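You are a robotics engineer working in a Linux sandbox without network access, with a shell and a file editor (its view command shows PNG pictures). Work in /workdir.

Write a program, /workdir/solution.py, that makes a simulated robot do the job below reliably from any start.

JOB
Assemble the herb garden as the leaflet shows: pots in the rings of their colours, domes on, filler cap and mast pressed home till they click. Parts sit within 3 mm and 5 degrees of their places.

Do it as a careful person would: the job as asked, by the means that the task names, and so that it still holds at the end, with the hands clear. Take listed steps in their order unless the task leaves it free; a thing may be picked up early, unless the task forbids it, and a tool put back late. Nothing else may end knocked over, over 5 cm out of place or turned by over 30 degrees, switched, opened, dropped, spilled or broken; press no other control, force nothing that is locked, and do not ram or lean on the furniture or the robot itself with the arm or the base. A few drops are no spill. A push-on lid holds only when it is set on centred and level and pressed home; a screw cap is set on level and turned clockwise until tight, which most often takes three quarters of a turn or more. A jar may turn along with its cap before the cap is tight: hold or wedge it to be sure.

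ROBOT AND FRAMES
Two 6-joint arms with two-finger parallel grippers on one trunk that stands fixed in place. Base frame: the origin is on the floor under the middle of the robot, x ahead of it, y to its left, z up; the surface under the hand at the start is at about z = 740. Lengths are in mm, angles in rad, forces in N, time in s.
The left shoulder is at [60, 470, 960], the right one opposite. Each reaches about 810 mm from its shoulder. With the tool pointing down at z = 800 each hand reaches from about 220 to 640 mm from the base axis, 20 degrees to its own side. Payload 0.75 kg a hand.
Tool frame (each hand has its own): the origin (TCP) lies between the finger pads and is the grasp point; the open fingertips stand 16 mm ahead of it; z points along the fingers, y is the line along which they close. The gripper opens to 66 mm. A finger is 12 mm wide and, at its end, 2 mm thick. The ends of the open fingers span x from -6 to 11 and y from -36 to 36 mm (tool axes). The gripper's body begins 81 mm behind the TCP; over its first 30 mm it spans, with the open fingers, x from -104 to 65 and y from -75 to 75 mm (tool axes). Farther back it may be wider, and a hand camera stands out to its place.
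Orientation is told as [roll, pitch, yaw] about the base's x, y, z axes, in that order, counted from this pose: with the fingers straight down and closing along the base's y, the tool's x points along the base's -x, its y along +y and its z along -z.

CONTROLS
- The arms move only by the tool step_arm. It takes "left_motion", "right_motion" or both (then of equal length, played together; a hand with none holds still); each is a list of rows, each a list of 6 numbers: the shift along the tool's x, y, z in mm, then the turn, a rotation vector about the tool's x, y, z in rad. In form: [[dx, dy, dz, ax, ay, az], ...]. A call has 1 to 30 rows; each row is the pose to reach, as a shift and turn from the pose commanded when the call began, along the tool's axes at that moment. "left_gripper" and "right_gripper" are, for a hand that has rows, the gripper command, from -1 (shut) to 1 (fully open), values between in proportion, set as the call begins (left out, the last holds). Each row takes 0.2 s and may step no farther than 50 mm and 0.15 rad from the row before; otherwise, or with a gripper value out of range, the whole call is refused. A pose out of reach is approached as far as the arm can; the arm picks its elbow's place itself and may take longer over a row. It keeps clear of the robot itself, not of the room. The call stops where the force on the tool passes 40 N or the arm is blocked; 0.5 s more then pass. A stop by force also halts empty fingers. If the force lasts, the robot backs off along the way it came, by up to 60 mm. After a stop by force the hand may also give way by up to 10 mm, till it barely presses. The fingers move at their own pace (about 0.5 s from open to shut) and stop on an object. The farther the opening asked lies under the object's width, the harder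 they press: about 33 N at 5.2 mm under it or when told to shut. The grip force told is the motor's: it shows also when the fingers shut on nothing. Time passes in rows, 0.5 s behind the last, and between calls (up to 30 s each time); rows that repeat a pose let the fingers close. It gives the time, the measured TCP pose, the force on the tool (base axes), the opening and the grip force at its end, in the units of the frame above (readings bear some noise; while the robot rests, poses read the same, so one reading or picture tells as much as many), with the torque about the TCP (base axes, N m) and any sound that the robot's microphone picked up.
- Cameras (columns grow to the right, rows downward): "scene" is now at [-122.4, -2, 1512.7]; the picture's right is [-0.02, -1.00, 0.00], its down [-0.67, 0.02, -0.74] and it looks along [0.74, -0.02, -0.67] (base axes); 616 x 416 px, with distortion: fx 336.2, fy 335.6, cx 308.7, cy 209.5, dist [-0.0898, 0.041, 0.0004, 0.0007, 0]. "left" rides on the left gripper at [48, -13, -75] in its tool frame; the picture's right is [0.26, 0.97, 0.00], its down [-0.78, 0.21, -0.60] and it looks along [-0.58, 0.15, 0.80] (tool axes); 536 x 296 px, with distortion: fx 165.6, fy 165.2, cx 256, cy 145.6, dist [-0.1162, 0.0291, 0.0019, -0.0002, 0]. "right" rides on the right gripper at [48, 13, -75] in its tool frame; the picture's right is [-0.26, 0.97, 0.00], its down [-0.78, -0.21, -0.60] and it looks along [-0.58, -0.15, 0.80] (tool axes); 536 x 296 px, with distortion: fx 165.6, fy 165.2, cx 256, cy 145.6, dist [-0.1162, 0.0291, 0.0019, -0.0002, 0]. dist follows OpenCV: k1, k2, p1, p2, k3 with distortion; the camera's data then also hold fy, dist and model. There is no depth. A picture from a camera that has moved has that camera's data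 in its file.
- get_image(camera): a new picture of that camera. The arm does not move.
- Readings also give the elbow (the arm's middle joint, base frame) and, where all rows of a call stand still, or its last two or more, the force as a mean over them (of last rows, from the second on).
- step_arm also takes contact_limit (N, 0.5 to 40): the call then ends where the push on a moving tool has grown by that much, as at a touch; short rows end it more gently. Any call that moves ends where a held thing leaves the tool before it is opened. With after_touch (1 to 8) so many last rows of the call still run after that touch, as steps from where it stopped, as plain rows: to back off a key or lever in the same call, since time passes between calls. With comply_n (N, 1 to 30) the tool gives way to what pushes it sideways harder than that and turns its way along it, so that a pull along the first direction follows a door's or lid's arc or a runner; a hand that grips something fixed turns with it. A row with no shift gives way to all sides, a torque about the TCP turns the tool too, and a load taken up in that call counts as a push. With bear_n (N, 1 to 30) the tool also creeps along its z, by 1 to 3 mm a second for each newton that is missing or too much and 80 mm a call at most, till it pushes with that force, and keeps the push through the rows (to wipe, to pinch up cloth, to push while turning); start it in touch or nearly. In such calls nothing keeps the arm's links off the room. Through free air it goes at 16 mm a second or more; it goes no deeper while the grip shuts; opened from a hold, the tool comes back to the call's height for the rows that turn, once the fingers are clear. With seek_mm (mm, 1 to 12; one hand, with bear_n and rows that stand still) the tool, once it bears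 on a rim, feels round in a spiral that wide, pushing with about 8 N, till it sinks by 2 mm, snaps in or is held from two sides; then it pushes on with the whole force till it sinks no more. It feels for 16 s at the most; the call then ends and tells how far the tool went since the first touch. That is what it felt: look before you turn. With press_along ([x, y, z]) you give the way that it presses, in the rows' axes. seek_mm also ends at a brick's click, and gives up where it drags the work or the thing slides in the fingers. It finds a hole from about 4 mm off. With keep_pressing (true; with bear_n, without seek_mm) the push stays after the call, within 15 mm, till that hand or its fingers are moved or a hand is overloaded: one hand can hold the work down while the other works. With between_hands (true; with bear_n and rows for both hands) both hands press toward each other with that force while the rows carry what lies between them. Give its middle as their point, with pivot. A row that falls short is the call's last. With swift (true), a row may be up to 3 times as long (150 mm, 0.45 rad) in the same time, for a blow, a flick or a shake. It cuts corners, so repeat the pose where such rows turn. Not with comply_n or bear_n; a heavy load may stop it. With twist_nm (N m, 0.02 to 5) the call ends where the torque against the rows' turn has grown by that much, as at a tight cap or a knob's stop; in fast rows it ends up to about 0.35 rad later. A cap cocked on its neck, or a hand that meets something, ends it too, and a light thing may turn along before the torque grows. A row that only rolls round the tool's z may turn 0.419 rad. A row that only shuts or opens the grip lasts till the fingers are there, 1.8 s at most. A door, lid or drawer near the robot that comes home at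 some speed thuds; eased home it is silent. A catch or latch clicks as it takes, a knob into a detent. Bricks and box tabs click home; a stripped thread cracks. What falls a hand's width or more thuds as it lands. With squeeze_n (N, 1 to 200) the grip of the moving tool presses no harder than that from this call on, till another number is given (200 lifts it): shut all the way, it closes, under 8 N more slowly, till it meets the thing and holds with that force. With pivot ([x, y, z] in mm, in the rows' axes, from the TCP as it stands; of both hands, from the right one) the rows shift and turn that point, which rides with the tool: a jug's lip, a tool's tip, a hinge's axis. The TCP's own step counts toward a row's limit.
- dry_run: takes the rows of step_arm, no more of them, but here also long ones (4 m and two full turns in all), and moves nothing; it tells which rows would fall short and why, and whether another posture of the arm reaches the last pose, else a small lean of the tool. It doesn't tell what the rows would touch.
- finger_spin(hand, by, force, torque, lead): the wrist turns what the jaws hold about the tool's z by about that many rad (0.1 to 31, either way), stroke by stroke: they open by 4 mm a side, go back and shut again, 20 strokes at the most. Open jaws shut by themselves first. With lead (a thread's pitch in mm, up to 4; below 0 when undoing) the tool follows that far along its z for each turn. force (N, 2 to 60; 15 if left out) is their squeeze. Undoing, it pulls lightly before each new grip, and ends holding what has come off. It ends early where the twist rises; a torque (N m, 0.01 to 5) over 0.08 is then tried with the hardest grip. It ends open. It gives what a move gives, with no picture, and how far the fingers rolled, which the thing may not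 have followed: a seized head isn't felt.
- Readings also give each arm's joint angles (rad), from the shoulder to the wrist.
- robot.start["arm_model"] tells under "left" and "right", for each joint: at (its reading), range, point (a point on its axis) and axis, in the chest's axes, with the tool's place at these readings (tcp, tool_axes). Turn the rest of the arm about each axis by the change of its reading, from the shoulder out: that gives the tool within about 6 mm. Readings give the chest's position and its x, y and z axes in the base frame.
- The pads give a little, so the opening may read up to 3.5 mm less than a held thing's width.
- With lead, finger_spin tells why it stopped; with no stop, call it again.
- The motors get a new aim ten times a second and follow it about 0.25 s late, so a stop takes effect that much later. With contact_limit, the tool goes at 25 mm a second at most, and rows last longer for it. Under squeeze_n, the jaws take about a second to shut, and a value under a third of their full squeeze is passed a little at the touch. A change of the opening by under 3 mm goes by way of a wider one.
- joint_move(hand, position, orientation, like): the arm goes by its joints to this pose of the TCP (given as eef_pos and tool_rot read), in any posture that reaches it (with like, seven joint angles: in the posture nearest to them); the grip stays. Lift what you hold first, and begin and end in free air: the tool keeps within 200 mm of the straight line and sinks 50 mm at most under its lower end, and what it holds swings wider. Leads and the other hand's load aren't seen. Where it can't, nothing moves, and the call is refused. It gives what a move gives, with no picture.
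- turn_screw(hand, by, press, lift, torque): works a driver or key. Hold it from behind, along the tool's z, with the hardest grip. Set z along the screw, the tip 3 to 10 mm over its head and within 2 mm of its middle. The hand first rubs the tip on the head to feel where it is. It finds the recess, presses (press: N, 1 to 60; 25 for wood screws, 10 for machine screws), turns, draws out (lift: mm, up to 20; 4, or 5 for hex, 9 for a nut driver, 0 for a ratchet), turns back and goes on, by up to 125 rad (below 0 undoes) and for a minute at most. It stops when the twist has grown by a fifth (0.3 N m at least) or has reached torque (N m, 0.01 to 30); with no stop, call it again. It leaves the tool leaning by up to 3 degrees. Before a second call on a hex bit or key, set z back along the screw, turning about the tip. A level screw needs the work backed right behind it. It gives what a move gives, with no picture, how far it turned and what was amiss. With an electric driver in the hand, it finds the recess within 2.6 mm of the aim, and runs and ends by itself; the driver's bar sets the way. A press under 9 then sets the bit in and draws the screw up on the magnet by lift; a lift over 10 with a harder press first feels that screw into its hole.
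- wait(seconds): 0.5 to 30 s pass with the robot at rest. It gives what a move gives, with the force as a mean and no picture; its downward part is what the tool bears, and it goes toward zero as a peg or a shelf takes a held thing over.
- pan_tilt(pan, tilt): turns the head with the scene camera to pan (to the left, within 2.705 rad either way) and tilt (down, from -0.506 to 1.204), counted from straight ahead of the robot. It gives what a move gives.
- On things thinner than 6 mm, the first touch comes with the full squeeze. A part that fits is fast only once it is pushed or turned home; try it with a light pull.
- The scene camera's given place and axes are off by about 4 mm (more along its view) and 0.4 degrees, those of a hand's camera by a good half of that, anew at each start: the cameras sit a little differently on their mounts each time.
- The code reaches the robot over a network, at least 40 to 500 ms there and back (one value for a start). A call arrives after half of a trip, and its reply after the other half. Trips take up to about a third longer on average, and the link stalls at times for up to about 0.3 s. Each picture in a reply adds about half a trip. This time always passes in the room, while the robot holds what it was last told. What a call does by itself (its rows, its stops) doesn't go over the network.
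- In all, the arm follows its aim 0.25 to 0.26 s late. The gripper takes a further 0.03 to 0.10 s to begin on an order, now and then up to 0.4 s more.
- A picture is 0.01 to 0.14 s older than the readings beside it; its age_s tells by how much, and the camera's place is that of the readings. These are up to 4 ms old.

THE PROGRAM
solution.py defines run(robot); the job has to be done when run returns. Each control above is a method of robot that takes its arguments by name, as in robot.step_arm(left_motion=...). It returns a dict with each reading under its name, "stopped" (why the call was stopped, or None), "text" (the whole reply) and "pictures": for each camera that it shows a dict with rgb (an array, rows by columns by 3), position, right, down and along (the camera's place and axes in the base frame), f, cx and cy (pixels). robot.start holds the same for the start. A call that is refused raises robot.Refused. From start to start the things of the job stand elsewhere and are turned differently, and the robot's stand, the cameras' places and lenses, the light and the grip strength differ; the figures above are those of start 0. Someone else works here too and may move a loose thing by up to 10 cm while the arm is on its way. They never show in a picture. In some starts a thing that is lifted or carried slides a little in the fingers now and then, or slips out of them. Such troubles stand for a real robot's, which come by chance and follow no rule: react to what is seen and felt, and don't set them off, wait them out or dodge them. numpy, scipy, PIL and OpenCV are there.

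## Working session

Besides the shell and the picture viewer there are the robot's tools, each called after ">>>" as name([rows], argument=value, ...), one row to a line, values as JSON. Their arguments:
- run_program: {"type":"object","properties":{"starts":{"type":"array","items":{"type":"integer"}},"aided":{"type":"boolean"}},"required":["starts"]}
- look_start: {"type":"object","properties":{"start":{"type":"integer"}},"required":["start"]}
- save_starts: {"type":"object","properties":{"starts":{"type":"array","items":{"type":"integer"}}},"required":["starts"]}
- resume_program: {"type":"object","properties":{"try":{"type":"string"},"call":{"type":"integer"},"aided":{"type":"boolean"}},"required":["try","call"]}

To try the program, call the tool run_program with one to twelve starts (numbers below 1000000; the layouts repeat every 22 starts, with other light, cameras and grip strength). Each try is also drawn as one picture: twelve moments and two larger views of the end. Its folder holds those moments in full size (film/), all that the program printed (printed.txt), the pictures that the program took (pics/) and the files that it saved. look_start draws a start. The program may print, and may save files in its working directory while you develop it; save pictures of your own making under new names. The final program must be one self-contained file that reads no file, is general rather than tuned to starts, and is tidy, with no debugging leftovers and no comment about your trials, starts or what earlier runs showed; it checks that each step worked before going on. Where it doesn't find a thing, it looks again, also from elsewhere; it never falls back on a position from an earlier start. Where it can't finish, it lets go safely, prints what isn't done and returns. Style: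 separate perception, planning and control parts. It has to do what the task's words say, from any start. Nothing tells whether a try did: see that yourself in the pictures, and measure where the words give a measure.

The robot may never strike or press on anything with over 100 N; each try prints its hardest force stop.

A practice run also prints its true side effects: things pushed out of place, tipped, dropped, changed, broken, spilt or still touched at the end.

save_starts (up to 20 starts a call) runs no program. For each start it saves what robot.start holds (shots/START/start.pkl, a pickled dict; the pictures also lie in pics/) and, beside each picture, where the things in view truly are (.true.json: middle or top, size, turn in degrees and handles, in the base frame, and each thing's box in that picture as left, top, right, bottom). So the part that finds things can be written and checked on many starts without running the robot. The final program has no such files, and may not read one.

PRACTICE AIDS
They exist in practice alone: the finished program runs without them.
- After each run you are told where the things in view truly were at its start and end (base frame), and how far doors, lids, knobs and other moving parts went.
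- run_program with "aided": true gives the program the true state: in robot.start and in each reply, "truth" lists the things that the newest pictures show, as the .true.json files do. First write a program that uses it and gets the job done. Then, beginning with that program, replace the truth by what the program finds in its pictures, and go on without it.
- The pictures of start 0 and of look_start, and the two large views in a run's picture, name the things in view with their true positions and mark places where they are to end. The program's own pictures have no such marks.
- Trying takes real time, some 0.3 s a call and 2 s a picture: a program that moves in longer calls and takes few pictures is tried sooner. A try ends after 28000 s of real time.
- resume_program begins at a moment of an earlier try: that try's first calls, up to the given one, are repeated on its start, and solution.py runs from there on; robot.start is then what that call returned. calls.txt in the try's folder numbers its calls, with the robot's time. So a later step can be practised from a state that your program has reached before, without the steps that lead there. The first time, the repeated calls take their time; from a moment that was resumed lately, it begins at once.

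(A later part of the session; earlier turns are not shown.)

```bash
cd /workdir; cat src/f_kinematics.py src/g_routes.py src/h_calibration.py src/i_choices.py
```

```text
# ======================================================================
# Planning
# ======================================================================

SHOULDER = {"left": np.array([60.0, 470.0, 960.0]), "right": np.array([60.0, -470.0, 960.0])}
UPPER_ARM = np.array([60.0, 0.0, 300.0])
FOREARM = 300.0
HAND = 200.0
FLANGE = np.array([[0.0, 0, 1], [0, 1, 0], [-1, 0, 0]])
JOINT_LOW = np.array([-3.05, -1.81, 0.035, -3.05, -1.83, -3.05])
JOINT_HIGH = np.array([3.05, 1.22, 3.10, 3.05, 2.19, 3.05])


def chain(side, q):
    """The tool's pose, and each joint's point and axis, at the joint angles q."""
    hand = 1.0 if side == "right" else -1.0
    steps = ((hand * Z, 0.0, 0 * X), (Y, 0.0, UPPER_ARM), (Y, -np.pi / 2, FOREARM * X),
             (hand * X, 0.0, 0 * X), (Y, 0.0, 0 * X), (hand * X, 0.0, HAND * X))
    place, turn, points, axes = SHOULDER[side], np.eye(3), [], []
    for angle, (axis, zero, link) in zip(q, steps):
        points.append(place)
        axes.append(turn @ axis)
        turn = turn @ rot(axis * (angle + zero))
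        place = place + turn @ link
    return pose(place, turn @ FLANGE), np.array(points), np.array(axes)


def arm_jacobian(side, q):
    tool, points, axes = chain(side, q)
    return np.vstack([np.cross(axes, tool[:3, 3] - points).T, axes.T])


def joint_angles(side, tool, near):
    """The joint angles nearest to `near` that reach the pose, or None."""
    hand = 1.0 if side == "right" else -1.0
    wrist = tool[:3, 3] - HAND * tool[:3, 2] - SHOULDER[side]
    upper, span = norm(UPPER_ARM), norm(wrist)
    if not 100 < span < upper + FOREARM:
        return None
    crook = np.arctan2(UPPER_ARM[0], UPPER_ARM[2])
    bend = np.arccos((span ** 2 - upper ** 2 - FOREARM ** 2) / (2 * upper * FOREARM))
    lean = np.arctan2(norm(wrist[:2]), wrist[2]) - np.arctan2(FOREARM * np.sin(bend), upper + FOREARM * np.cos(bend))
    heading = np.arctan2(wrist[1], wrist[0])
    m = (rot(Z * heading) @ rot(Y * (lean + bend - np.pi / 2))).T @ tool[:3, :3] @ FLANGE.T
    options = [np.array([hand * heading, lean - crook, bend + crook,
                         hand * np.arctan2(flip * m[1, 0], -flip * m[2, 0]),
                         flip * np.arccos(np.clip(m[0, 0], -1, 1)),
                         hand * np.arctan2(flip * m[0, 1], flip * m[0, 2])]) for flip in (1, -1)]
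    q = min(options, key=lambda option: norm(option - near))
    return q if (q > JOINT_LOW).all() and (q < JOINT_HIGH).all() else None


def gravity_torque(side, q, load=0.0):
    """Roughly what each joint bears (N m) of the arm's weight and of a load (N) at the tool."""
    tool, points, axes = chain(side, q)
    weights = ((2, (points[1] + points[2]) / 2, 8.0), (3, (points[2] + points[3]) / 2, 8.0),
               (6, apply(tool, (-15, 0, -115)), 7.0), (6, tool[:3, 3], load))
    torque = np.zeros(6)
    for carriers, place, newtons in weights:
        torque[:carriers] += (np.cross(place - points, -Z * newtons) * axes).sum(1)[:carriers] / 1000
    return torque


REACH = 597.0
EASY_REACH = 575.0
CRUISE_Z = TABLE_Z + 125


def bearing(side, point):
    return float(np.arctan2(*(point[:2] - SHOULDER[side][:2])[::-1]))


def stretch(side, tool):
    return norm(tool[:3, 3] - HAND * tool[:3, 2] - SHOULDER[side])


def posture(side, tool, near=np.array([0.0, 0, 1.5, 0, 1.2, 0]), spare=1.0):
    """Joint angles for the pose that keep some reserve (spare from 0 to 1) to the arm's limits, or None."""
    wrist = tool[:3, 3] - HAND * tool[:3, 2] - SHOULDER[side]
    if not 250 + 30 * spare < norm(wrist) < REACH + 7 * (1 - spare) or norm(wrist[:2]) < 170 + 30 * spare:
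        return None
    q = joint_angles(side, tool, near)
    if q is None or abs(q[4]) < 0.1 * spare or np.minimum(q - JOINT_LOW, JOINT_HIGH - q).min() < 0.03 * spare:
        return None
    return q


def drawn_in(side, tool, limit=EASY_REACH, least=0.0):
    """The pose, shifted level toward the shoulder as far as it takes to reach it."""
    wrist = tool[:3, 3] - HAND * tool[:3, 2] - SHOULDER[side]
    excess = norm(wrist[:2]) - np.sqrt(max(limit ** 2 - wrist[2] ** 2, 1.0))
    return shifted(tool, -max(excess, least) * unit(wrist * (1, 1, 0)))


def viewpoint(side, target, distance, heading, lean, spin=0.0, aim=18 * DEG):
    """A tool pose whose camera has the target in the clear, ahead of the fingers."""
    tool = leaning((0, 0, 0), heading, lean, spin)
    camera = np.array([48, 13 if side == "right" else -13, -75])
    return drawn_in(side, shifted(tool, target - apply(tool, camera + distance * (rot(-Y * aim) @ Z))))


def straight(start, goal, step=25.0):
    """The poses after the start on the straight way to the goal."""
    twist = twist_between(start, goal)
    count = int(max(1, np.ceil(norm(twist[:3]) / step), np.ceil(norm(twist[3:]) / (0.004 * step))))
    return [nudged(start, twist * k / count) for k in range(1, count + 1)]


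def follow(side, q, poses, spare=1.0):
    """The joint angles that go through the poses without a jump, or None."""
    path = []
    for tool in poses:
        following = posture(side, tool, q, spare)
        if following is None or np.abs(following - q).max() > 0.45:
            return None
        path.append(q := following)
    return path


def finger_points():
    lines = [((x0, y0, 15.6), (x1, y1, z1)) for x0, x1, z1 in ((-3, -25, -52), (3.6, 0, -48), (9.5, 21, -40))
             for y0, y1 in ((0, 5.5), (3.2, 26.5))]
    blade = np.vstack([np.linspace(a, b, 9) for a, b in lines])
    return np.vstack([blade, lattice((-20, 3, 26), (7, 26.5), (-55, -70))])


FINGER_POINTS = finger_points()
HAND_BALLS = np.array([(x, y, -96, 17) for x in (-25, 0, 25) for y in np.linspace(-60, 60, 6)]
                      + [(48, y, -86, 19) for y in (-13, 13)]
                      + [(x, y, z, 20) for x in (-55, -85) for y in (-12, 12) for z in (-100, -130)]
                      + [(0, 0, -140, 45), (0, 0, -195, 45)], float)


def arm_balls(side, q, opening, cargo=None):
    """Rows of x, y, z and radius that cover the arm and its cargo (points in the tool frame)."""
    tool, points, _ = chain(side, q)
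    finger = FINGER_POINTS + Y * opening / 2
    dots = np.vstack([finger, finger * (1, -1, 1)] + ([] if cargo is None else [cargo]))
    links = np.vstack([np.linspace(points[1], points[2], 5)[1:], np.linspace(points[2], points[3], 6)])
    return np.vstack([np.c_[apply(tool, dots), np.zeros(len(dots))],
                      np.c_[apply(tool, HAND_BALLS[:, :3]), HAND_BALLS[:, 3]],
                      np.c_[links, np.full(len(links), 42.0)]])


def clearance(things, centres, radii=0.0):
    """How far each ball is from the posed shapes, up to 50 mm."""
    radii = np.broadcast_to(radii, len(centres))
    gap = np.full(len(centres), 50.0)
    for shape, T in things:
        local = apply(inv(T), centres)
        for solid in shape.solids:
            near = (np.maximum(solid.low - local, local - solid.high).max(1) < radii + 50).nonzero()
            gap[near] = np.minimum(gap[near], solid.distance(local[near]) - radii[near])
    return gap


class Room:
    """What an arm must keep clear of: the table, its own stand, posed shapes and the other arm."""

    def __init__(self, things, other_arm):
        self.things = things + [(STAND, np.eye(4))]
        self.other_arm = other_arm[other_arm[:, 3] > 0]

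    def gaps(self, balls):
        """The least clearance of each set of balls."""
        balls = np.asarray(balls)
        centres, radii = balls[..., :3].reshape(-1, 3), balls[..., 3].ravel()
        apart = (cdist(centres, self.other_arm[:, :3]) - self.other_arm[:, 3]).min(1) - 15
        gap = np.minimum(clearance(self.things, centres, radii), np.minimum(apart, centres[:, 2] - TABLE_Z) - radii)
        return gap.reshape(len(balls), -1).min(1)


def leg(side, q, goal):
    """Joint angles to the goal: on the straight way, or by the joints where the wrist would turn over on it."""
    last = posture(side, goal, spare=0.5)
    path = follow(side, q, straight(chain(side, q)[0], goal), 0.5)
    if path is None or not np.allclose(path[-1], last):
        path = list(np.linspace(q, last, 2 + int(np.abs(last - q).max() / 0.07))[1:])
    return path


def route(side, q, goal, room, opening, cargo=None, margin=30.0):
    """Joint angles along a way to the goal that keeps clear of the room, or None."""
    start, last = chain(side, q)[0], posture(side, goal, spare=0.5)
    if last is None:
        return None
    near = norm((goal - start)[:2, 3]) < 60
    ways = [[goal]] if near or min(start[2, 3], goal[2, 3]) > CRUISE_Z else []
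    lifts = [(rise, back) for rise in (0, 40, 80, 130, 200, 280) for back in (0, 60, 140)]
    for rise, back in sorted(lifts, key=lambda lift: lift[0] + 1.5 * lift[1]):
        height = min(max(start[2, 3], goal[2, 3], 0 if near else CRUISE_Z) + rise, 1120)
        above = [drawn_in(side, shifted(T, Z * max(height - T[2, 3], 0)), REACH - 10, back) for T in (start, goal)]
        ways += [[above[1], goal], [above[0], goal], above + [goal]]
    first_gap, last_gap = room.gaps([arm_balls(side, end, opening, cargo) for end in (q, last)])
    best, least_lack = None, 0.6
    for way in ways:
        if any(posture(side, stop, spare=0.5) is None for stop in way):
            continue
        path = [q]
        for stop in way:
            path += leg(side, path[-1], stop)
        dense = np.array([p for a, b in zip(path, path[1:]) for p in ((a + b) / 2, b)])
        balls = np.array([arm_balls(side, p, opening, cargo) for p in dense])
        tips = balls[:, 0, :3]
        near_start = first_gap - 2 + 0.15 * np.linalg.norm(tips - apply(start, FINGER_POINTS[0] + Y * opening / 2), axis=1)
        near_goal = last_gap - 2 + 0.15 * np.linalg.norm(tips - tips[-1], axis=1)
        wanted = np.minimum(margin, np.minimum(near_start, near_goal))
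        lack = ((wanted - room.gaps(balls)) / np.maximum(wanted, 4.0)).max()
        if lack <= 0:
            return path[1:]
        if lack < least_lack:
            best, least_lack = path[1:], lack
    return best


class Calibration:
    """Finds both arms' joint offsets from sightings of the trough, which stands level on the table."""

    OFFSET_SPREAD = np.array([1.2, 1.2, 1.2, 3.0, 2.0, 3.0]) * DEG
    NOISE = np.array([1.0, 1.0, 1.2, 0.3 * DEG, 0.3 * DEG, 0.3 * DEG])

    def __init__(self, trough):
        self.prior = np.r_[np.zeros(12), trough[:2, 3], yaw_of(trough)]
        self.spread = np.r_[self.OFFSET_SPREAD, self.OFFSET_SPREAD, 9.0, 9.0, 1.0 * DEG]
        self.state, self.covariance = self.prior, np.diag(self.spread ** 2)
        self.sightings = []

    def offsets(self, side, state=None):
        state = self.state if state is None else state
        return state[:6] if side == "left" else state[6:12]

    def trough(self, state=None):
        x, y, yaw = (self.state if state is None else state)[12:]
        return upright(x, y, TABLE_Z, yaw)

    def _miss(self, state, side, read_q, relative):
        tool = chain(side, read_q + self.offsets(side, state))[0]
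        return twist_between(self.trough(state), tool @ relative)

    def _gains(self, function):
        return np.array([(function(self.state + step) - function(self.state)) / step.sum()
                         for step in np.diag(self.spread * 1e-3)]).T

    def expected(self, side, read_q):
        """Where the trough should appear from these joint readings."""
        relative = inv(chain(side, read_q + self.offsets(side))[0]) @ self.trough()
        gains = self._gains(lambda state: self._miss(state, side, read_q, relative))
        covariance = gains @ self.covariance @ gains.T + np.diag((2 * self.NOISE) ** 2)
        return Fit(self.trough(), np.linalg.cholesky(covariance))

    def add(self, side, read_q, tool, fit):
        spread = np.hypot(self.NOISE, np.linalg.norm(fit.slack, axis=1))
        self.sightings.append((side, read_q, inv(tool) @ fit.T, spread))
        for _ in range(5):
            trust = [1 / noise / np.sqrt(1 + np.mean((self._miss(self.state, *seen) / noise) ** 2) / 4)
                     for *seen, noise in self.sightings]

            def misses(state):
                return np.concatenate([(state - self.prior) / self.spread]
                                      + [self._miss(state, *s[:3]) * w for s, w in zip(self.sightings, trust)])

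            gains = self._gains(misses)
            self.covariance = np.linalg.inv(gains.T @ gains)
            self.state = self.state - self.covariance @ gains.T @ misses(self.state)


HOVER = 22.0


def backed(tool, distance):
    """The pose on the way in to a grip, which runs between straight down and along the fingers."""
    return shifted(tool, distance * unit(Z - tool[:3, 2]))


def effort(side, poses, room, opening):
    """How awkward the poses are for the arm; infinite if one is out of reach or touches something."""
    postures = [posture(side, poses[0])]
    if postures[0] is None or follow(side, postures[0], straight(poses[0], poses[-1])) is None:
        return np.inf
    postures += [posture(side, tool, postures[0]) for tool in poses[1:]]
    if any(q is None for q in postures):
        return np.inf
    gap = room.gaps([arm_balls(side, q, opening) for q in postures]).min()
    q, wrist_bend = postures[0], min(abs(q[4]) for q in postures)
    strain = (max(max(stretch(side, tool) for tool in poses) - 540, 0) / 25) ** 2 + (max(q[1] - 1.02, 0) / 0.06) ** 2
    return np.inf if gap < 0.5 else strain + 8 * np.exp(-gap / 4) + 0.4 * (q[3] ** 2 + q[5] ** 2) + 0.1 / wrist_bend ** 2


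def easiest(options, cost):
    """The least cost and the option that has it."""
    costs = [cost(option) for option in options]
    return min(costs), options[int(np.argmin(costs))]


def taking_effort(side, tool, room, opening):
    return effort(side, [tool, lifted(tool, 45), backed(tool, 20), backed(tool, 45), backed(tool, 70)], room, opening)


def best_turn(part, seat, held, room):
    """The effort and the turn of the part with which it is best set on its seat."""
    def cost(turn):
        tool = seat @ turn @ inv(held)
        return effort(part.hand, [tool, backed(tool, 20), backed(tool, 50), lifted(tool, part.entry + HOVER)],
                      room, grip_width(part.shape, inv(held)) + 8)

    return easiest(part.turns, cost)


def best_grip(part, lies, seat, room):
    """The effort and the tool's pose in the part's frame that serve best both to take it and to set it."""
    plans = []
    for rank, grip in enumerate(part.grips):
        opening = grip_width(part.shape, grip) + 12
        taking, turn = easiest(part.turns, lambda t: taking_effort(part.hand, lies @ t @ grip, room, opening))
        plans.append((0.4 * rank + taking + best_turn(part, seat, inv(grip), room)[0], turn @ grip))
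        if plans[-1][0] < 0.4 * rank + 1.0:
            break
    return min(plans, key=lambda plan: plan[0])


def best_viewpoint(side, target, distance, turn, lean, room):
    """A clear viewpoint near the one that is turned so far from the arm's own bearing."""
    def candidate(change):
        extra_turn, extra_lean, extra_distance = change
        return viewpoint(side, target, distance + extra_distance,
                         bearing(side, target) + turn + extra_turn * DEG, lean + extra_lean * DEG)

    def cost(change):
        q = posture(side, candidate(change))
        gap = -1 if q is None else room.gaps([arm_balls(side, q, 66)])[0]
        return np.inf if gap < 12 else norm(np.divide(change, (15, 10, 20))) + max(30 - gap, 0) / 4

    least, change = easiest(list(itertools.product((0, -15, 15, -30, 30), (0, -10, 10, 20), (0, 20, 45, 80))), cost)
    return None if least == np.inf else candidate(change)


def free_place(part, held, room):
    """The tool's pose that sets a held part down on a clear spot of the table, or None."""
    outline = part.shape.hull_points()
    spots = [SHOULDER[part.hand][:2] + reach * np.array([np.cos(angle), np.sin(angle)])
             for reach in (430, 360, 500, 570) for angle in np.arange(-0.7, 0.8, 0.1)]
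    places = [upright(*spot, TABLE_Z, bearing(part.hand, spot) - np.pi / 2) for spot in spots if abs(spot[1]) < 480]
    for room_wanted in (45, 25, 10):
        for place in places:
            if clearance(room.things, apply(place, outline)).min() > room_wanted:
                cost, turn = best_turn(part, place, held, room)
                if cost < np.inf:
                    return place @ turn @ inv(held)
    return None


def farthest_reach(trough):
    """The most that an arm must stretch to fit a part with the trough standing there."""
    where, most = {"trough": trough}, 0.0
    for name, part in PARTS.items():
        where[name] = where[part.base] @ part.seat
        above = lifted(where[name], part.entry + HOVER)
        turns = part.turns[::max(len(part.turns) // 8, 1)]
        most = max(most, min(stretch(part.hand, above @ turn @ grip) for turn in turns for grip in part.grips[:2]))
    return most


def best_trough_place(start, things):
    """Where to draw the trough so that both arms reach all of it and it touches nothing on its way."""
    outline = TROUGH.hull_points()

    def cost(goal):
        twist = twist_between(start, goal)
        return (max(farthest_reach(goal) - 545, 0) / 10) ** 2 + norm(twist[:3]) / 80 + (twist[5] / (15 * DEG)) ** 2

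    def crowding(goal):
        way = np.vstack([apply(T, outline) for T in straight(start, goal, 40)])
        return (max(22 - clearance(things, way).min(), 0) / 4) ** 2

    goals = [upright(x, y, TABLE_Z, yaw * DEG)
             for x in range(360, 431, 14) for y in range(-50, 31, 10) for yaw in range(-114, -83, 6)]
    best, least = start, cost(start)
    for own, goal in sorted(((cost(goal), goal) for goal in goals), key=lambda pair: pair[0]):
        if own < least and own + crowding(goal) < least:
            best, least = goal, own + crowding(goal)
    return best
```

```bash
cd /workdir; cat src/m_arm.py src/m_body.py
```

```text
# ======================================================================
# Control
# ======================================================================

class Setback(Exception):
    """A step did not go as planned."""


class Link:
    """Calls the robot's controls, hands the readings to the arms, and keeps the last sound that a catch made."""

    def __init__(self, robot):
        self.robot, self.start = robot, robot.start
        self.arms, self.catch = [], None

    def __call__(self, control, **arguments):
        try:
            reply = getattr(self.robot, control)(**arguments)
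        except self.robot.Refused as refusal:
            raise Setback(f"{control} was refused: {refusal}") from None
        for sound in re.findall("snap|click|pop", str(reply.get("heard"))):
            self.catch = "open" if sound == "pop" else "shut"
        for arm in self.arms:
            if arm.side + "_eef_pos" in reply:
                arm.note(reply)
        return reply


class Arm:
    """Moves one tool to true poses, making up for the joints' offsets, play and softness."""

    STIFFNESS = np.array([170.0, 280.0, 280.0, 85.0, 250.0, 12.0])

    def __init__(self, link, side):
        self.link, self.side = link, side
        self.home = leaning(SHOULDER[side] + (280, 0, 70), 0, 0)
        self.offsets = np.zeros(6)
        self.trim = np.zeros((2, 6))
        self.going = np.zeros(6)
        self.strain = np.zeros(6)
        self.cargo, self.held = None, None
        link.arms.append(self)
        self.note(link.start)
        self.command = self.read
        self.camera = HandCamera(link.start["pictures"][side], self.read, self.opening)

    @property
    def q(self):
        return self.read_q + self.offsets

    @property
    def tool(self):
        return chain(self.side, self.q)[0]

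    def note(self, reply):
        side, self.reply = self.side, reply
        self.opening = reply[side + "_opening"]
        self.read_q = np.delete(reply[side + "_joint angles"], 2)
        turn = Rotation.from_euler("xyz", reply[side + "_tool_rot"]).as_matrix()
        self.note_pose(pose(reply[side + "_eef_pos"], turn @ FINGERS_DOWN))

    def note_pose(self, read):
        """Refine the coarse joint readings by the finer reading of the tool's pose."""
        scale = np.array([1, 1, 1, 200, 200, 200.0])
        jacobian = arm_jacobian(self.side, self.read_q) * scale[:, None]
        miss = twist_between(chain(self.side, self.read_q)[0], read) * scale
        self.read_q = self.read_q + np.linalg.solve(jacobian.T @ jacobian + 100 * np.eye(6), jacobian.T @ miss)
        self.read = read

    def look(self):
        picture = self.link("get_image", camera=self.side)["pictures"][self.side]
        self.note_pose(self.camera.read_tool(picture))
        return self.camera.view(picture, self.tool, self.opening)

    def lead(self, q, going):
        """How far each joint's aim must lie ahead of it while it goes down (-1) or up (1)."""
        torque = gravity_torque(self.side, q)
        middle = np.array([0, -5, -6, 0, 0, 0]) - torque * (0, 2.9, 0, 10, 8, 10)
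        play = np.array([2.5, 12 + 1.1 * torque[1], 7.3, 2.5, 3, 3])
        return (middle + going * play) / 1000 + self.trim.mean(0) + going * (self.trim[1] - self.trim[0]) / 2

    def rows(self, path, forces):
        """The poses to command so that the joints follow the path and the tool pushes with the forces."""
        aims, before = [], self.q + self.strain
        for q, force in zip(path, np.broadcast_to(forces, (len(path), 3))):
            self.strain = arm_jacobian(self.side, q)[:3].T @ force / 1000 / self.STIFFNESS
            aim = q + self.strain
            self.going = np.clip(self.going + (aim - before) / 0.0008, -1, 1)
            aims.append(chain(self.side, aim - self.offsets + self.lead(q, self.going))[0])
            before = aim
        return aims

    def run(self, path, forces=0.0, rest=1, opening=None):
        fingers = {} if opening is None else {self.side + "_gripper": opening / 33 - 1}
        play({self: self.rows(path, forces)}, rest, **fingers)

    def learn(self, wanted):
        """Adjust the leads by what the last free move fell short of the wanted joint angles."""
        short = np.clip(wanted - self.q, -0.03, 0.03)
        share = np.array([1 - self.going, 1 + self.going]) / 2
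        self.trim += short * (0.3 + 0.7 * share) * (0.4, 0.7, 0.5, 0.15, 0.2, 0.15)

    def miss(self, goal):
        twist = twist_between(self.tool, goal)
        return norm(twist[:3]) + 60 * norm(twist[3:])

    def way_through(self, goals, step):
        poses = [T for a, b in zip([self.tool] + goals, goals) for T in straight(a, b, step)]
        path = follow(self.side, self.q, poses, 0.0)
        if path is None:
            raise Setback(f"the {self.side} arm cannot reach there")
        return path

    def glide(self, *goals, step=25.0):
        """Go straight through the goals, which may lie in touch with something."""
        self.run(self.way_through(list(goals), step))

    def steer(self, *goals, step):
        """Go straight through goals in free air."""
        path = self.way_through(list(goals), step)
        self.run(path)
        self.learn(path[-1])

    def press(self, depth, newtons):
        """Go straight down, push, and ease off to a light touch that cannot pull on the work."""
        path = self.way_through([lifted(self.tool, -depth)], 2.0)
        way = self.rows(path, -Z)
        push = self.rows(path[-1:] * 6, -np.outer(np.linspace(2, newtons, 6), Z))
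        play({self: way + push + push[-1:] * 3 + push[-2::-2]})
        self.strain = np.zeros(6)

    def grip(self, opening, **options):
        options[self.side + "_gripper"] = float(np.clip(opening / 33 - 1, -1, 1))
        play({self: [self.command]}, 2, **options)

    def release(self):
        self.grip(self.opening + 12)
        self.glide(drawn_in(self.side, backed(self.tool, 45), REACH), step=12)

    def park(self):
        self.link("joint_move", hand=self.side, position=self.home[:3, 3].tolist(), orientation=[0, 0, 0])
        self.command = self.home


def play(aims, rest=1, **options):
    """Send each arm through its poses; all lists are equally long."""
    arms = list(aims)
    frames, before = [], [arm.command for arm in arms]
    for frame in zip(*aims.values()):
        twists = [twist_between(a, b) for a, b in zip(before, frame)]
        count = 1 + int(max(max(norm(t[:3]) / 45, norm(t[3:]) / 0.14) for t in twists))
        frames += [[nudged(a, t * (k + 1) / count) for a, t in zip(before, twists)] for k in range(count)]
        before = frame
    frames += [before] * rest
    for first in range(0, len(frames), 30):
        chunk = frames[first:first + 30]
        for k, arm in enumerate(arms):
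            local = [inv(arm.command) @ frame[k] for frame in chunk]
            options[arm.side + "_motion"] = [np.r_[T[:3, 3], rotvec(T[:3, :3])].tolist() for T in local]
        reply = arms[0].link("step_arm", **options)
        cut_short = reply["stopped"] or "out of reach" in reply["text"]
        for arm, last in zip(arms, chunk[-1]):
            arm.command = arm.read if cut_short else last
        if cut_short:
            raise Setback(reply["stopped"] or "a pose was out of reach")


class Body:
    """Both arms and the head, with what they know of the table."""

    HEAD_POSES = ((0.0, 0.8), (-0.2, 0.7), (0.2, 0.9))

    def __init__(self, robot):
        self.link = Link(robot)
        self.arms = {side: Arm(self.link, side) for side in SHOULDER}
        self.layout = Layout()
        self.head, self.head_mount = None, np.eye(4)

    def other(self, arm):
        return self.arms["left" if arm.side == "right" else "right"]

    def hands(self, *without):
        """The hands and their loads as posed shapes."""
        arms = [arm for arm in self.arms.values() if arm not in without]
        return ([(hand_shape(arm.opening), arm.tool) for arm in arms]
                + [(SHAPES[arm.cargo], arm.tool @ arm.held) for arm in arms if arm.cargo])

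    def room(self, arm, *without):
        other = self.other(arm)
        return Room(self.layout.things(*without) + self.hands(arm), arm_balls(other.side, other.q, other.opening))

    def travel(self, arm, goal, opening=None):
        cargo = apply(arm.held, SHAPES[arm.cargo].hull_points()) if arm.cargo else None
        path = goal is not None and route(arm.side, arm.q, goal, self.room(arm), max(arm.opening, opening or 0), cargo)
        if not path:
            raise Setback(f"no clear way for the {arm.side} arm")
        arm.run(path, opening=opening)
        arm.learn(path[-1])

    def face(self, arm, target, distance, turn, lean):
        """Bring an empty hand's camera to a view of the target; turn and lean are in degrees."""
        self.travel(arm, best_viewpoint(arm.side, target, distance, turn * DEG, lean * DEG, self.room(arm)), 66)

    def go_home(self, arm):
        """Clear the scene camera's view; a held part stays upright."""
        if arm.cargo:
            turn = rot(-Z * bearing(arm.side, arm.tool[:3, 3]))
            self.travel(arm, pose(arm.home[:3, 3] + (90, 0, -40), turn @ arm.tool[:3, :3]))
        elif norm((arm.tool - arm.home)[:3, 3]) > 40:
            self.travel(arm, arm.home, opening=66)

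    def scene(self, head=HEAD_POSES[0]):
        if head != self.head:
            self.link("pan_tilt", pan=head[0], tilt=head[1])
            self.head = head
        picture = self.link("get_image", camera="scene")["pictures"]["scene"]
        return View(picture, View.camera_of(picture) @ self.head_mount)

    # ---- finding the things

    def other_views(self, by_hand):
        """Pictures of the table from more and more places, each with the hands that it may show."""
        for head in self.HEAD_POSES[1:2 if by_hand else 3]:
            yield self.scene(head), self.hands()
        for side, sign in (("right", -1), ("left", 1)) if by_hand else ():
            arm = self.arms[side]
            for x, y, turn in ((600, 330, 0), (420, 300, -25 * sign), (520, 60, 0)) if arm.cargo is None else ():
                try:
                    self.face(arm, np.array([x, sign * y, TABLE_Z]), 330, turn, 20)
                except Setback:
                    continue
                yield arm.look(), self.hands(arm)
            self.go_home(arm)

    def survey(self, suspects=(), by_hand=True):
        """Check that the things on the table are where they were; look for the others and for the suspects."""
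        layout, view = self.layout, self.scene()
        held = [arm.cargo for arm in self.arms.values()]
        standing = [name for name, T in layout.where.items() if T[2, 3] < TABLE_Z + 9 and name != "leaflet"]
        lost = [name for name in standing if name in suspects or seems_moved(layout, view, self.hands(), name)]
        lost += [name for name in SHAPES if name not in [*layout.where, *held]]
        for name in set(lost) - {"trough"}:
            layout.where.pop(name, None)
        views = itertools.chain([(view, self.hands())], self.other_views(by_hand))
        while lost and (seen := next(views, None)):
            lost = search(layout, *seen, lost)
        for arm in self.arms.values():
            if arm.cargo is None:
                self.go_home(arm)
        if "trough" in lost:
            raise Setback("the trough is not found")

    def calibrate(self):
        """Find the joints' offsets and the head camera's error from views of the trough."""
        first = self.layout.where["trough"]
        calibration, middle = Calibration(first), apply(first, (0, 0, 50))
        for arm in self.arms.values():
            for turn, lean, spin in ((0, 25, 0), (-25, 35, -35), (25, 35, 35), (10, 15, -40), (-10, 15, 40)):
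                arm.offsets = calibration.offsets(arm.side)
                heading = bearing(arm.side, middle) + turn * DEG
                self.travel(arm, viewpoint(arm.side, middle, 240, heading, lean * DEG, spin * DEG))
                view = arm.look()
                fit = self.layout.fit(view, "trough", calibration.expected(arm.side, arm.read_q))
                if fit.support > 0.62:
                    calibration.add(arm.side, arm.read_q, view.tool, fit)
            self.go_home(arm)
        for side, arm in self.arms.items():
            arm.offsets = calibration.offsets(side)
        view = self.scene()
        again = self.layout.fit(view, "trough", Fit(first, slack_of(3, 0.1, 0.1, 1)))
        if again.support < 0.5 or norm((again.T - first)[:3, 3]) > 4:
            raise Setback("the trough has been moved")
        if any(sum(seen[0] == side for seen in calibration.sightings) < 3 for side in self.arms):
            raise Setback("the hands' cameras do not make out the trough")
        correction = calibration.trough() @ inv(levelled(again.T, TABLE_Z))
        self.head_mount = self.head_mount @ inv(view.camera) @ correction @ view.camera
        self.layout.where = {name: correction @ T for name, T in self.layout.where.items()}

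    # ---- a held part

    def check_hold(self, arm):
        """Find the held part again; gives how it has moved in the tool frame."""
        view, loose = arm.look(), slip_slack(arm.tool, arm.held)
        sliding = Fit(view.tool, loose).loosened(np.r_[0, 0, 10, 0, 0, 0][:, None]).slack
        found = self.layout.track(view, arm.cargo, Fit(arm.tool @ arm.held), 0.4 * loose, sliding)
        before, arm.held = arm.held, arm.held if found is None else inv(arm.tool) @ found[0].T
        return arm.held @ inv(before)
```

```bash
cd /workdir; cat src/n_fitting.py src/p_job.py src/z_run.py
```

```text
PUSHES = (12, 12, 15, 15, 20, 25)


class Fitting:
    """Sets a held part on its seat, steering by the camera of this hand or of the other one."""

    UNSURE = slack_of(2.5, 2.0, 1.5, 1.5)
    DRIFT = slack_of(0.3, 0.6, 0.25, 0.25)

    def __init__(self, body, arm):
        self.body, self.layout, self.arm = body, body.layout, arm
        self.name, self.part = arm.cargo, PARTS[arm.cargo]
        self.eye = body.other(arm) if self.part.watch else arm
        self.posts = itertools.cycle(self.part.watch[1:] if self.part.watch else ())
        self.seat, self.held, self.slack = self.layout.seat(self.name), arm.held, self.UNSURE
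        self.poise = 4.0 if self.part.clicks else 1.0 if self.part.loose else 0.0

    def offset(self):
        """The part's pose, counted from its seat."""
        return inv(self.seat) @ self.arm.tool @ self.held

    def height(self):
        return self.offset()[2, 3]

    def stray(self, aim=(0, 0)):
        return norm(self.offset()[:2, 3] - aim)

    def tool_for(self, offset):
        return self.seat @ offset @ inv(self.held)

    def measure(self, touched=False):
        arm, part, watched = self.arm, self.part, self.eye is not self.arm
        if watched and touched:
            self.follow_slip()
        view, loose = self.eye.look(), slip_slack(arm.tool, self.held)
        hand = [(hand_shape(arm.opening), arm.tool)] if watched else []
        base = self.layout.sight(view, part.base, 3.0, hand + [(part.shape, arm.tool @ self.held)])
        if base is None:
            raise Setback(f"the {part.base} is not where it was")
        offset = self.offset()
        anchor = Fit(arm.tool @ self.held)
        if watched:
            anchor = base.carrying(part.seat @ offset, view.sight_slack(anchor.T[:3, 3]))
        slack = Fit(anchor.T, self.slack).loosened(0.4 * loose if touched else self.DRIFT).slack
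        found = self.layout.track(view, self.name, anchor, slack, loose, hand)
        if found is None:
            raise Setback(f"the {self.name} is not seen in the hand")
        fit, anchored = found
        self.slack, self.held = fit.slack, inv(arm.tool) @ fit.T
        if watched:
            self.seat = anchored @ inv(offset)
        else:
            self.seat, arm.held = base.T @ part.seat, self.held

    def measure_anew(self):
        """Measure from the watching hand's next viewpoint."""
        self.body.face(self.eye, apply(self.layout.seat(self.name), self.part.watch[0]), 200, *next(self.posts))
        self.measure()

    def follow_slip(self):
        """Let the holding hand's own camera tell whether the part has slid."""
        slip = self.body.check_hold(self.arm)
        if norm(apply(slip, PINCH) - PINCH) + 50 * norm(rotvec(slip[:3, :3])) > 4:
            self.held, self.slack = slip @ self.held, self.UNSURE

    def take_bearings(self):
        if self.part.watch:
            self.measure_anew()
            self.measure_anew()
            self.follow_slip()
        else:
            self.measure()

    def line_up(self, aim):
        """Come down in steps until the part hangs straight over the aim (x and y from its seat)."""
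        for step, clear in enumerate((10, 4, 4, 4, 4, 4, 4, 4, 4, 4)):
            goal = self.tool_for(pose((*aim, self.part.entry + clear)))
            self.arm.steer(*([] if self.part.loose else [lifted(goal, 5)]), goal, step=8)
            self.measure()
            allowed = (1.4 if self.part.loose else 0.8) + 0.1 * step
            if self.height() < self.part.entry + 8 and self.stray(aim) < allowed:
                if self.part.watch and not self.part.corner:
                    self.measure_anew()
                if self.stray(aim) < allowed + 0.2:
                    return
        if self.stray(aim) > 3:
            raise Setback(f"the {self.name} does not line up with its seat")

    def tuck_in(self):
        """Dip one corner into the hole, push it against the walls, and level the part there."""
        x, y, lip = self.part.corner
        rise = min(10.0, abs(y) / 5)
        depth = 2 + 0.4 * rise

        def tipped(height, outward, share):
            corner = np.array([x + outward * np.sign(x), y + outward * np.sign(y), lip + height])
            return self.tool_for(pose(corner, rot(share * rise / 2 * np.array([-1 / y, 1 / x, 0]))) @ pose((-x, -y, 0)))

        self.arm.glide(tipped(3, -2.2, 1), tipped(-depth, -2.2, 1), tipped(-depth, 3, 1),
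                       tipped(-depth - 3, 3, 0), tipped(self.poise - lip, 0, 0), step=2.5)

    def insert(self, aim):
        """Lower the part into its seat; tells whether it went in."""
        part = self.part
        if part.corner:
            self.tuck_in()
        else:
            if part.watch:
                self.arm.glide(self.tool_for(pose((*aim, part.entry - 11))), step=3)
                self.measure(touched=True)
                if self.height() > part.entry - 4.5:
                    return False
            self.arm.glide(self.tool_for(pose(Z * self.poise)), step=5)
        self.measure(touched=True)
        return self.height() < max(self.poise + 3.5, part.clicks * part.entry / 2)

    def centre(self):
        """Even out the play that a loose part has in its seat."""
        for _ in range(6):
            if not self.part.loose or (self.stray() < 0.9 and self.height() < self.poise + 2):
                break
            self.arm.steer(self.tool_for(pose(Z * self.poise)), step=8)
            self.measure()

    def press_home(self):
        for newtons in PUSHES:
            self.arm.press(max(self.height(), 0), newtons)
            if self.arm.link.catch == "shut":
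                return
            self.measure(touched=True)
            self.centre()
        raise Setback(f"the {self.name} does not click")

    def seat_part(self):
        """Where the part does not go in, try again, also a little to each side."""
        self.take_bearings()
        for aim in ((0, 0), (0, 0), (0, 0), (1.2, 0), (0, 1.2), (-1.2, 0), (0, -1.2)):
            self.line_up(aim)
            if self.insert(aim):
                self.centre()
                return self.press_home() if self.part.clicks else None
            self.arm.glide(lifted(self.arm.tool, max(self.part.entry + 7 - self.height(), 4)), step=5)
        raise Setback(f"the {self.name} does not go in")


class Job:
    """The steps of the assembly, each tried anew after a setback."""

    ATTEMPTS = 5

    def __init__(self, robot):
        self.body = Body(robot)
        self.link, self.arms, self.layout = self.body.link, self.body.arms, self.body.layout

    # ---- taking a part

    def close_in(self, arm, name, grip):
        """Bring the open fingers round a thing, steering by the hand's camera; gives its pose."""
        opening = min(grip_width(SHAPES[name], grip) + 24, 66)
        self.body.travel(arm, backed(self.layout.where[name] @ grip, 70), opening=opening)
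        doubt = 7.0
        for distance in (22, 0, 0, 0, 0):
            fit = self.layout.sight(arm.look(), name, doubt)
            if fit is None or not fit.count:
                raise Setback(f"the {name} is not where it was")
            self.layout.correct(name, fit.T)
            goal, doubt = backed(fit.T @ grip, distance), 1.5
            if arm.miss(goal) < 2.2:
                break
            arm.steer(goal, step=15)
        return fit.T

    def read_holder(self, arm):
        """The mast's own faces do not show how it is turned; its holder does."""
        self.body.face(arm, apply(self.layout.where["holder"], 20 * Z), 220, 0, 25)
        fit = self.layout.sight(arm.look(), "holder", 15)
        if fit is None:
            raise Setback("the mast's holder is not where it was")
        self.layout.correct("holder", fit.T)
        self.layout.put("mast", lifted(self.layout.where["holder"], 8))

    def take(self, name):
        """Grip the part and lift it."""
        part, arm, where = PARTS[name], self.arms[PARTS[name].hand], self.layout.where
        if name not in where:
            raise Setback(f"the {name} is not found")
        if name == "mast" and "holder" in where and norm((where[name] - where["holder"])[:2, 3]) < 20:
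            self.read_holder(arm)
        cost, grip = best_grip(part, where[name], self.layout.seat(name), self.body.room(arm, name))
        if cost == np.inf:
            raise Setback(f"no way to hold the {name}")
        lies = self.close_in(arm, name, grip)
        held = squared(inv(arm.tool) @ lies, grip)
        arm.grip(0)
        if abs(arm.opening + 0.5 - grip_width(part.shape, grip)) > 5:
            raise Setback(f"the fingers did not close on the {name}")
        del where[name]
        arm.cargo, arm.held = name, held
        if part.clicks:
            self.link.catch = "open"
        arm.glide(lifted(arm.tool, 45), step=10)
        self.body.check_hold(arm)
        sunk = lies[2, 3] + 45 - (arm.tool @ arm.held)[2, 3]
        if sunk > 8:
            arm.glide(lifted(arm.tool, sunk), step=10)

    # ---- fitting a part

    def carry_over(self, arm):
        """Bring the held part above its seat; a big one stops higher up first, in case it has slid."""
        part, seat = PARTS[arm.cargo], self.layout.seat(arm.cargo)
        arm.held = arm.held @ inv(best_turn(part, seat, arm.held, self.body.room(arm))[1])
        above = lifted(seat, part.entry + HOVER)
        if part.watch:
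            self.body.travel(arm, drawn_in(arm.side, lifted(above, 25) @ inv(arm.held), REACH - 10))
            self.body.check_hold(arm)
        self.body.travel(arm, above @ inv(arm.held))

    def clicked(self, name):
        return PARTS[name].clicks and self.link.catch == "shut"

    def let_go(self, arm):
        """Leave the held part where it is; one that has clicked home is fitted."""
        name, arm.cargo = arm.cargo, None
        self.layout.where[name] = arm.tool @ arm.held
        if self.clicked(name):
            self.layout.where[name] = self.layout.seat(name)
            self.layout.fitted.append(name)
        arm.release()

    def seen_offset(self, name, eye):
        """How a part that should be on its seat lies there, or None where it is not seen."""
        part, view, hand = PARTS[name], eye.look(), self.body.hands(eye)
        base = self.layout.sight(view, part.base, 3.0, hand)
        found = base and self.layout.track(view, name, base.carrying(part.seat, 0.2 * self.layout.PLAY),
                                           slack_of(1.5, 1.5, 1.5, 1.5), slack_of(4, 4, 6, 4), hand)
        return found and inv(found[1]) @ found[0].T

    def check_seated(self, name, eye):
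        """Note the part as fitted if one of three views shows it in its place."""
        seat = self.layout.where[name] = self.layout.seat(name)
        for turn in (None, -25, 25):
            if turn:
                self.body.face(eye, apply(seat, 20 * Z), 190, turn, 30)
            offset = self.seen_offset(name, eye)
            if offset is not None and norm(offset[:3, 3]) < 3.5 and tilt_of(offset) < 4 * DEG:
                return self.layout.fitted.append(name)
        if offset is None:
            del self.layout.where[name]
            raise Setback(f"the {name} is not seen on its seat")
        self.layout.where[name] = seat @ offset
        raise Setback(f"the {name} sits askew")

    def fit_part(self, name):
        part, arm = PARTS[name], self.arms[PARTS[name].hand]
        if arm.cargo is None:
            self.take(name)
        self.carry_over(arm)
        fitting = Fitting(self.body, arm)
        fitting.seat_part()
        self.let_go(arm)
        if name not in self.layout.fitted:
            self.check_seated(name, fitting.eye)

    def press_again(self):
        """Shut the catch that has sprung open, which is the one shut last."""
        name = [name for name in self.layout.fitted if name in PRESS_GRIPS][-1]
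        part, arm = PARTS[name], self.arms[PARTS[name].hand]
        lies, room = self.layout.where[name], self.body.room(arm, name, "mast")
        cost, grip = easiest([turn @ grip for grip in PRESS_GRIPS[name] for turn in part.turns[::2]],
                             lambda g: taking_effort(arm.side, lies @ g, room, grip_width(part.shape, g) + 12))
        if cost == np.inf:
            raise Setback(f"no way to hold the {name}")
        self.close_in(arm, name, grip)
        arm.grip(0)
        for newtons in PUSHES:
            if self.link.catch == "open":
                arm.press(0, newtons)
        arm.release()
        if self.link.catch == "open":
            raise Setback(f"no click under the {name}")

    # ---- the trough

    def draw_trough_near(self):
        """Draw the trough to where both arms reach all of it."""
        start = self.layout.where["trough"]
        goal = best_trough_place(start, self.layout.things("trough", *self.layout.fitted))
        if goal is start:
            return
        grips = {}
        for arm, sign in zip(self.arms.values(), (-1, 1)):
            room = self.body.room(arm, "trough")
            options = [grip for y in (-25, -40, -10) for grip in grips_at((133.5 * sign, y, 61), (15, 25, 35, 45), np.pi / 2)]
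            grips[arm] = easiest(options, lambda g: sum(taking_effort(arm.side, T @ g, room, 34) for T in (start, goal)))[1]
            self.close_in(arm, "trough", grips[arm])
        for arm in grips:
            arm.grip(0)
        start = self.layout.where["trough"]
        way = straight(start, goal, 8)
        pull = 8 * unit((goal - start)[:3, 3])
        holds = {arm: inv(start) @ arm.tool for arm in grips}
        paths = {arm: follow(arm.side, arm.q, [T @ hold for T in way], 0.0) for arm, hold in holds.items()}
        if None in paths.values():
            raise Setback("the arms cannot draw the trough that way")
        play({arm: arm.rows(path, pull) for arm, path in paths.items()})
        play({arm: arm.rows([arm.q], 0 * pull) for arm in grips})
        ends = [arm.tool @ inv(hold) for arm, hold in holds.items()]
        self.layout.put("trough", levelled(sum(ends) / 2, TABLE_Z))
        for arm in grips:
            arm.grip(30)
        for arm in grips:
            arm.glide(backed(arm.tool, 70), step=15)
        fit = self.layout.sight(arm.look(), "trough", 5)
        if fit is None:
            raise Setback("the trough did not follow the hands")
        self.layout.correct("trough", fit.T)

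    # ---- setbacks

    def put_down(self, arm):
        """Stand the held part on a clear spot of the table."""
        self.body.check_hold(arm)
        name, tool = arm.cargo, free_place(PARTS[arm.cargo], arm.held, self.body.room(arm))
        self.body.travel(arm, None if tool is None else lifted(tool, 25))
        arm.glide(lifted(tool, -2), step=4)
        self.let_go(arm)
        self.layout.put(name, levelled(self.layout.where[name], TABLE_Z))

    def back_off(self, arm):
        """Take a hand out of touch, with what it still holds."""
        if arm.cargo and arm.opening < grip_width(SHAPES[arm.cargo], inv(arm.held)) / 2:
            arm.cargo = None
        if norm((arm.tool - arm.home)[:3, 3]) < 40:
            return
        if arm.cargo is None:
            arm.release()
        elif self.clicked(arm.cargo):
            self.let_go(arm)
        else:
            self.body.check_hold(arm)
            arm.glide(drawn_in(arm.side, lifted(arm.tool, PARTS[arm.cargo].entry + 10), REACH), step=8)

    def recover(self, regrip):
        """Take both hands out of the way after a setback; with regrip, empty them too."""
        moves = [lambda arm: self.link("wait", seconds=0.5), self.back_off]
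        moves += [lambda arm: arm.cargo and self.put_down(arm)] if regrip else []
        for move, arm in itertools.product(moves + [self.body.go_home], self.arms.values()):
            try:
                move(arm)
            except Setback as setback:
                print(f"While backing off: {setback}")

    def attempt(self, title, step):
        """Try a step until it works; tells whether it did."""
        for attempt in range(1, self.ATTEMPTS + 1):
            try:
                self.body.survey(("trough", "holder", title) if attempt > 1 else (), title != "calibration")
                step()
                for arm in self.arms.values():
                    self.body.go_home(arm)
                return True
            except Setback as setback:
                print(f"{title}, attempt {attempt}: {setback}")
                self.recover(regrip=attempt in (3, self.ATTEMPTS))
                if title in self.layout.fitted:
                    return True
        return False

    def secure(self):
        return self.link.catch != "open" or self.attempt("pressing home", self.press_again)

    def steps(self):
        steps = [(name, lambda name=name: self.fit_part(name)) for name in PARTS]
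        steps.insert(1, ("drawing the trough near", self.draw_trough_near))
        return [("calibration", self.body.calibrate)] + steps

    def assemble(self):
        for arm in self.arms.values():
            arm.park()
        if all(self.attempt(*step) and self.secure() for step in self.steps()):
            return print("The herb garden is assembled.")
        undone = [name for name in PARTS if name not in self.layout.fitted]
        print("Not done:", ", ".join(undone + ["a catch is open"] * (self.link.catch == "open")))


def run(robot):
    Job(robot).assemble()
```

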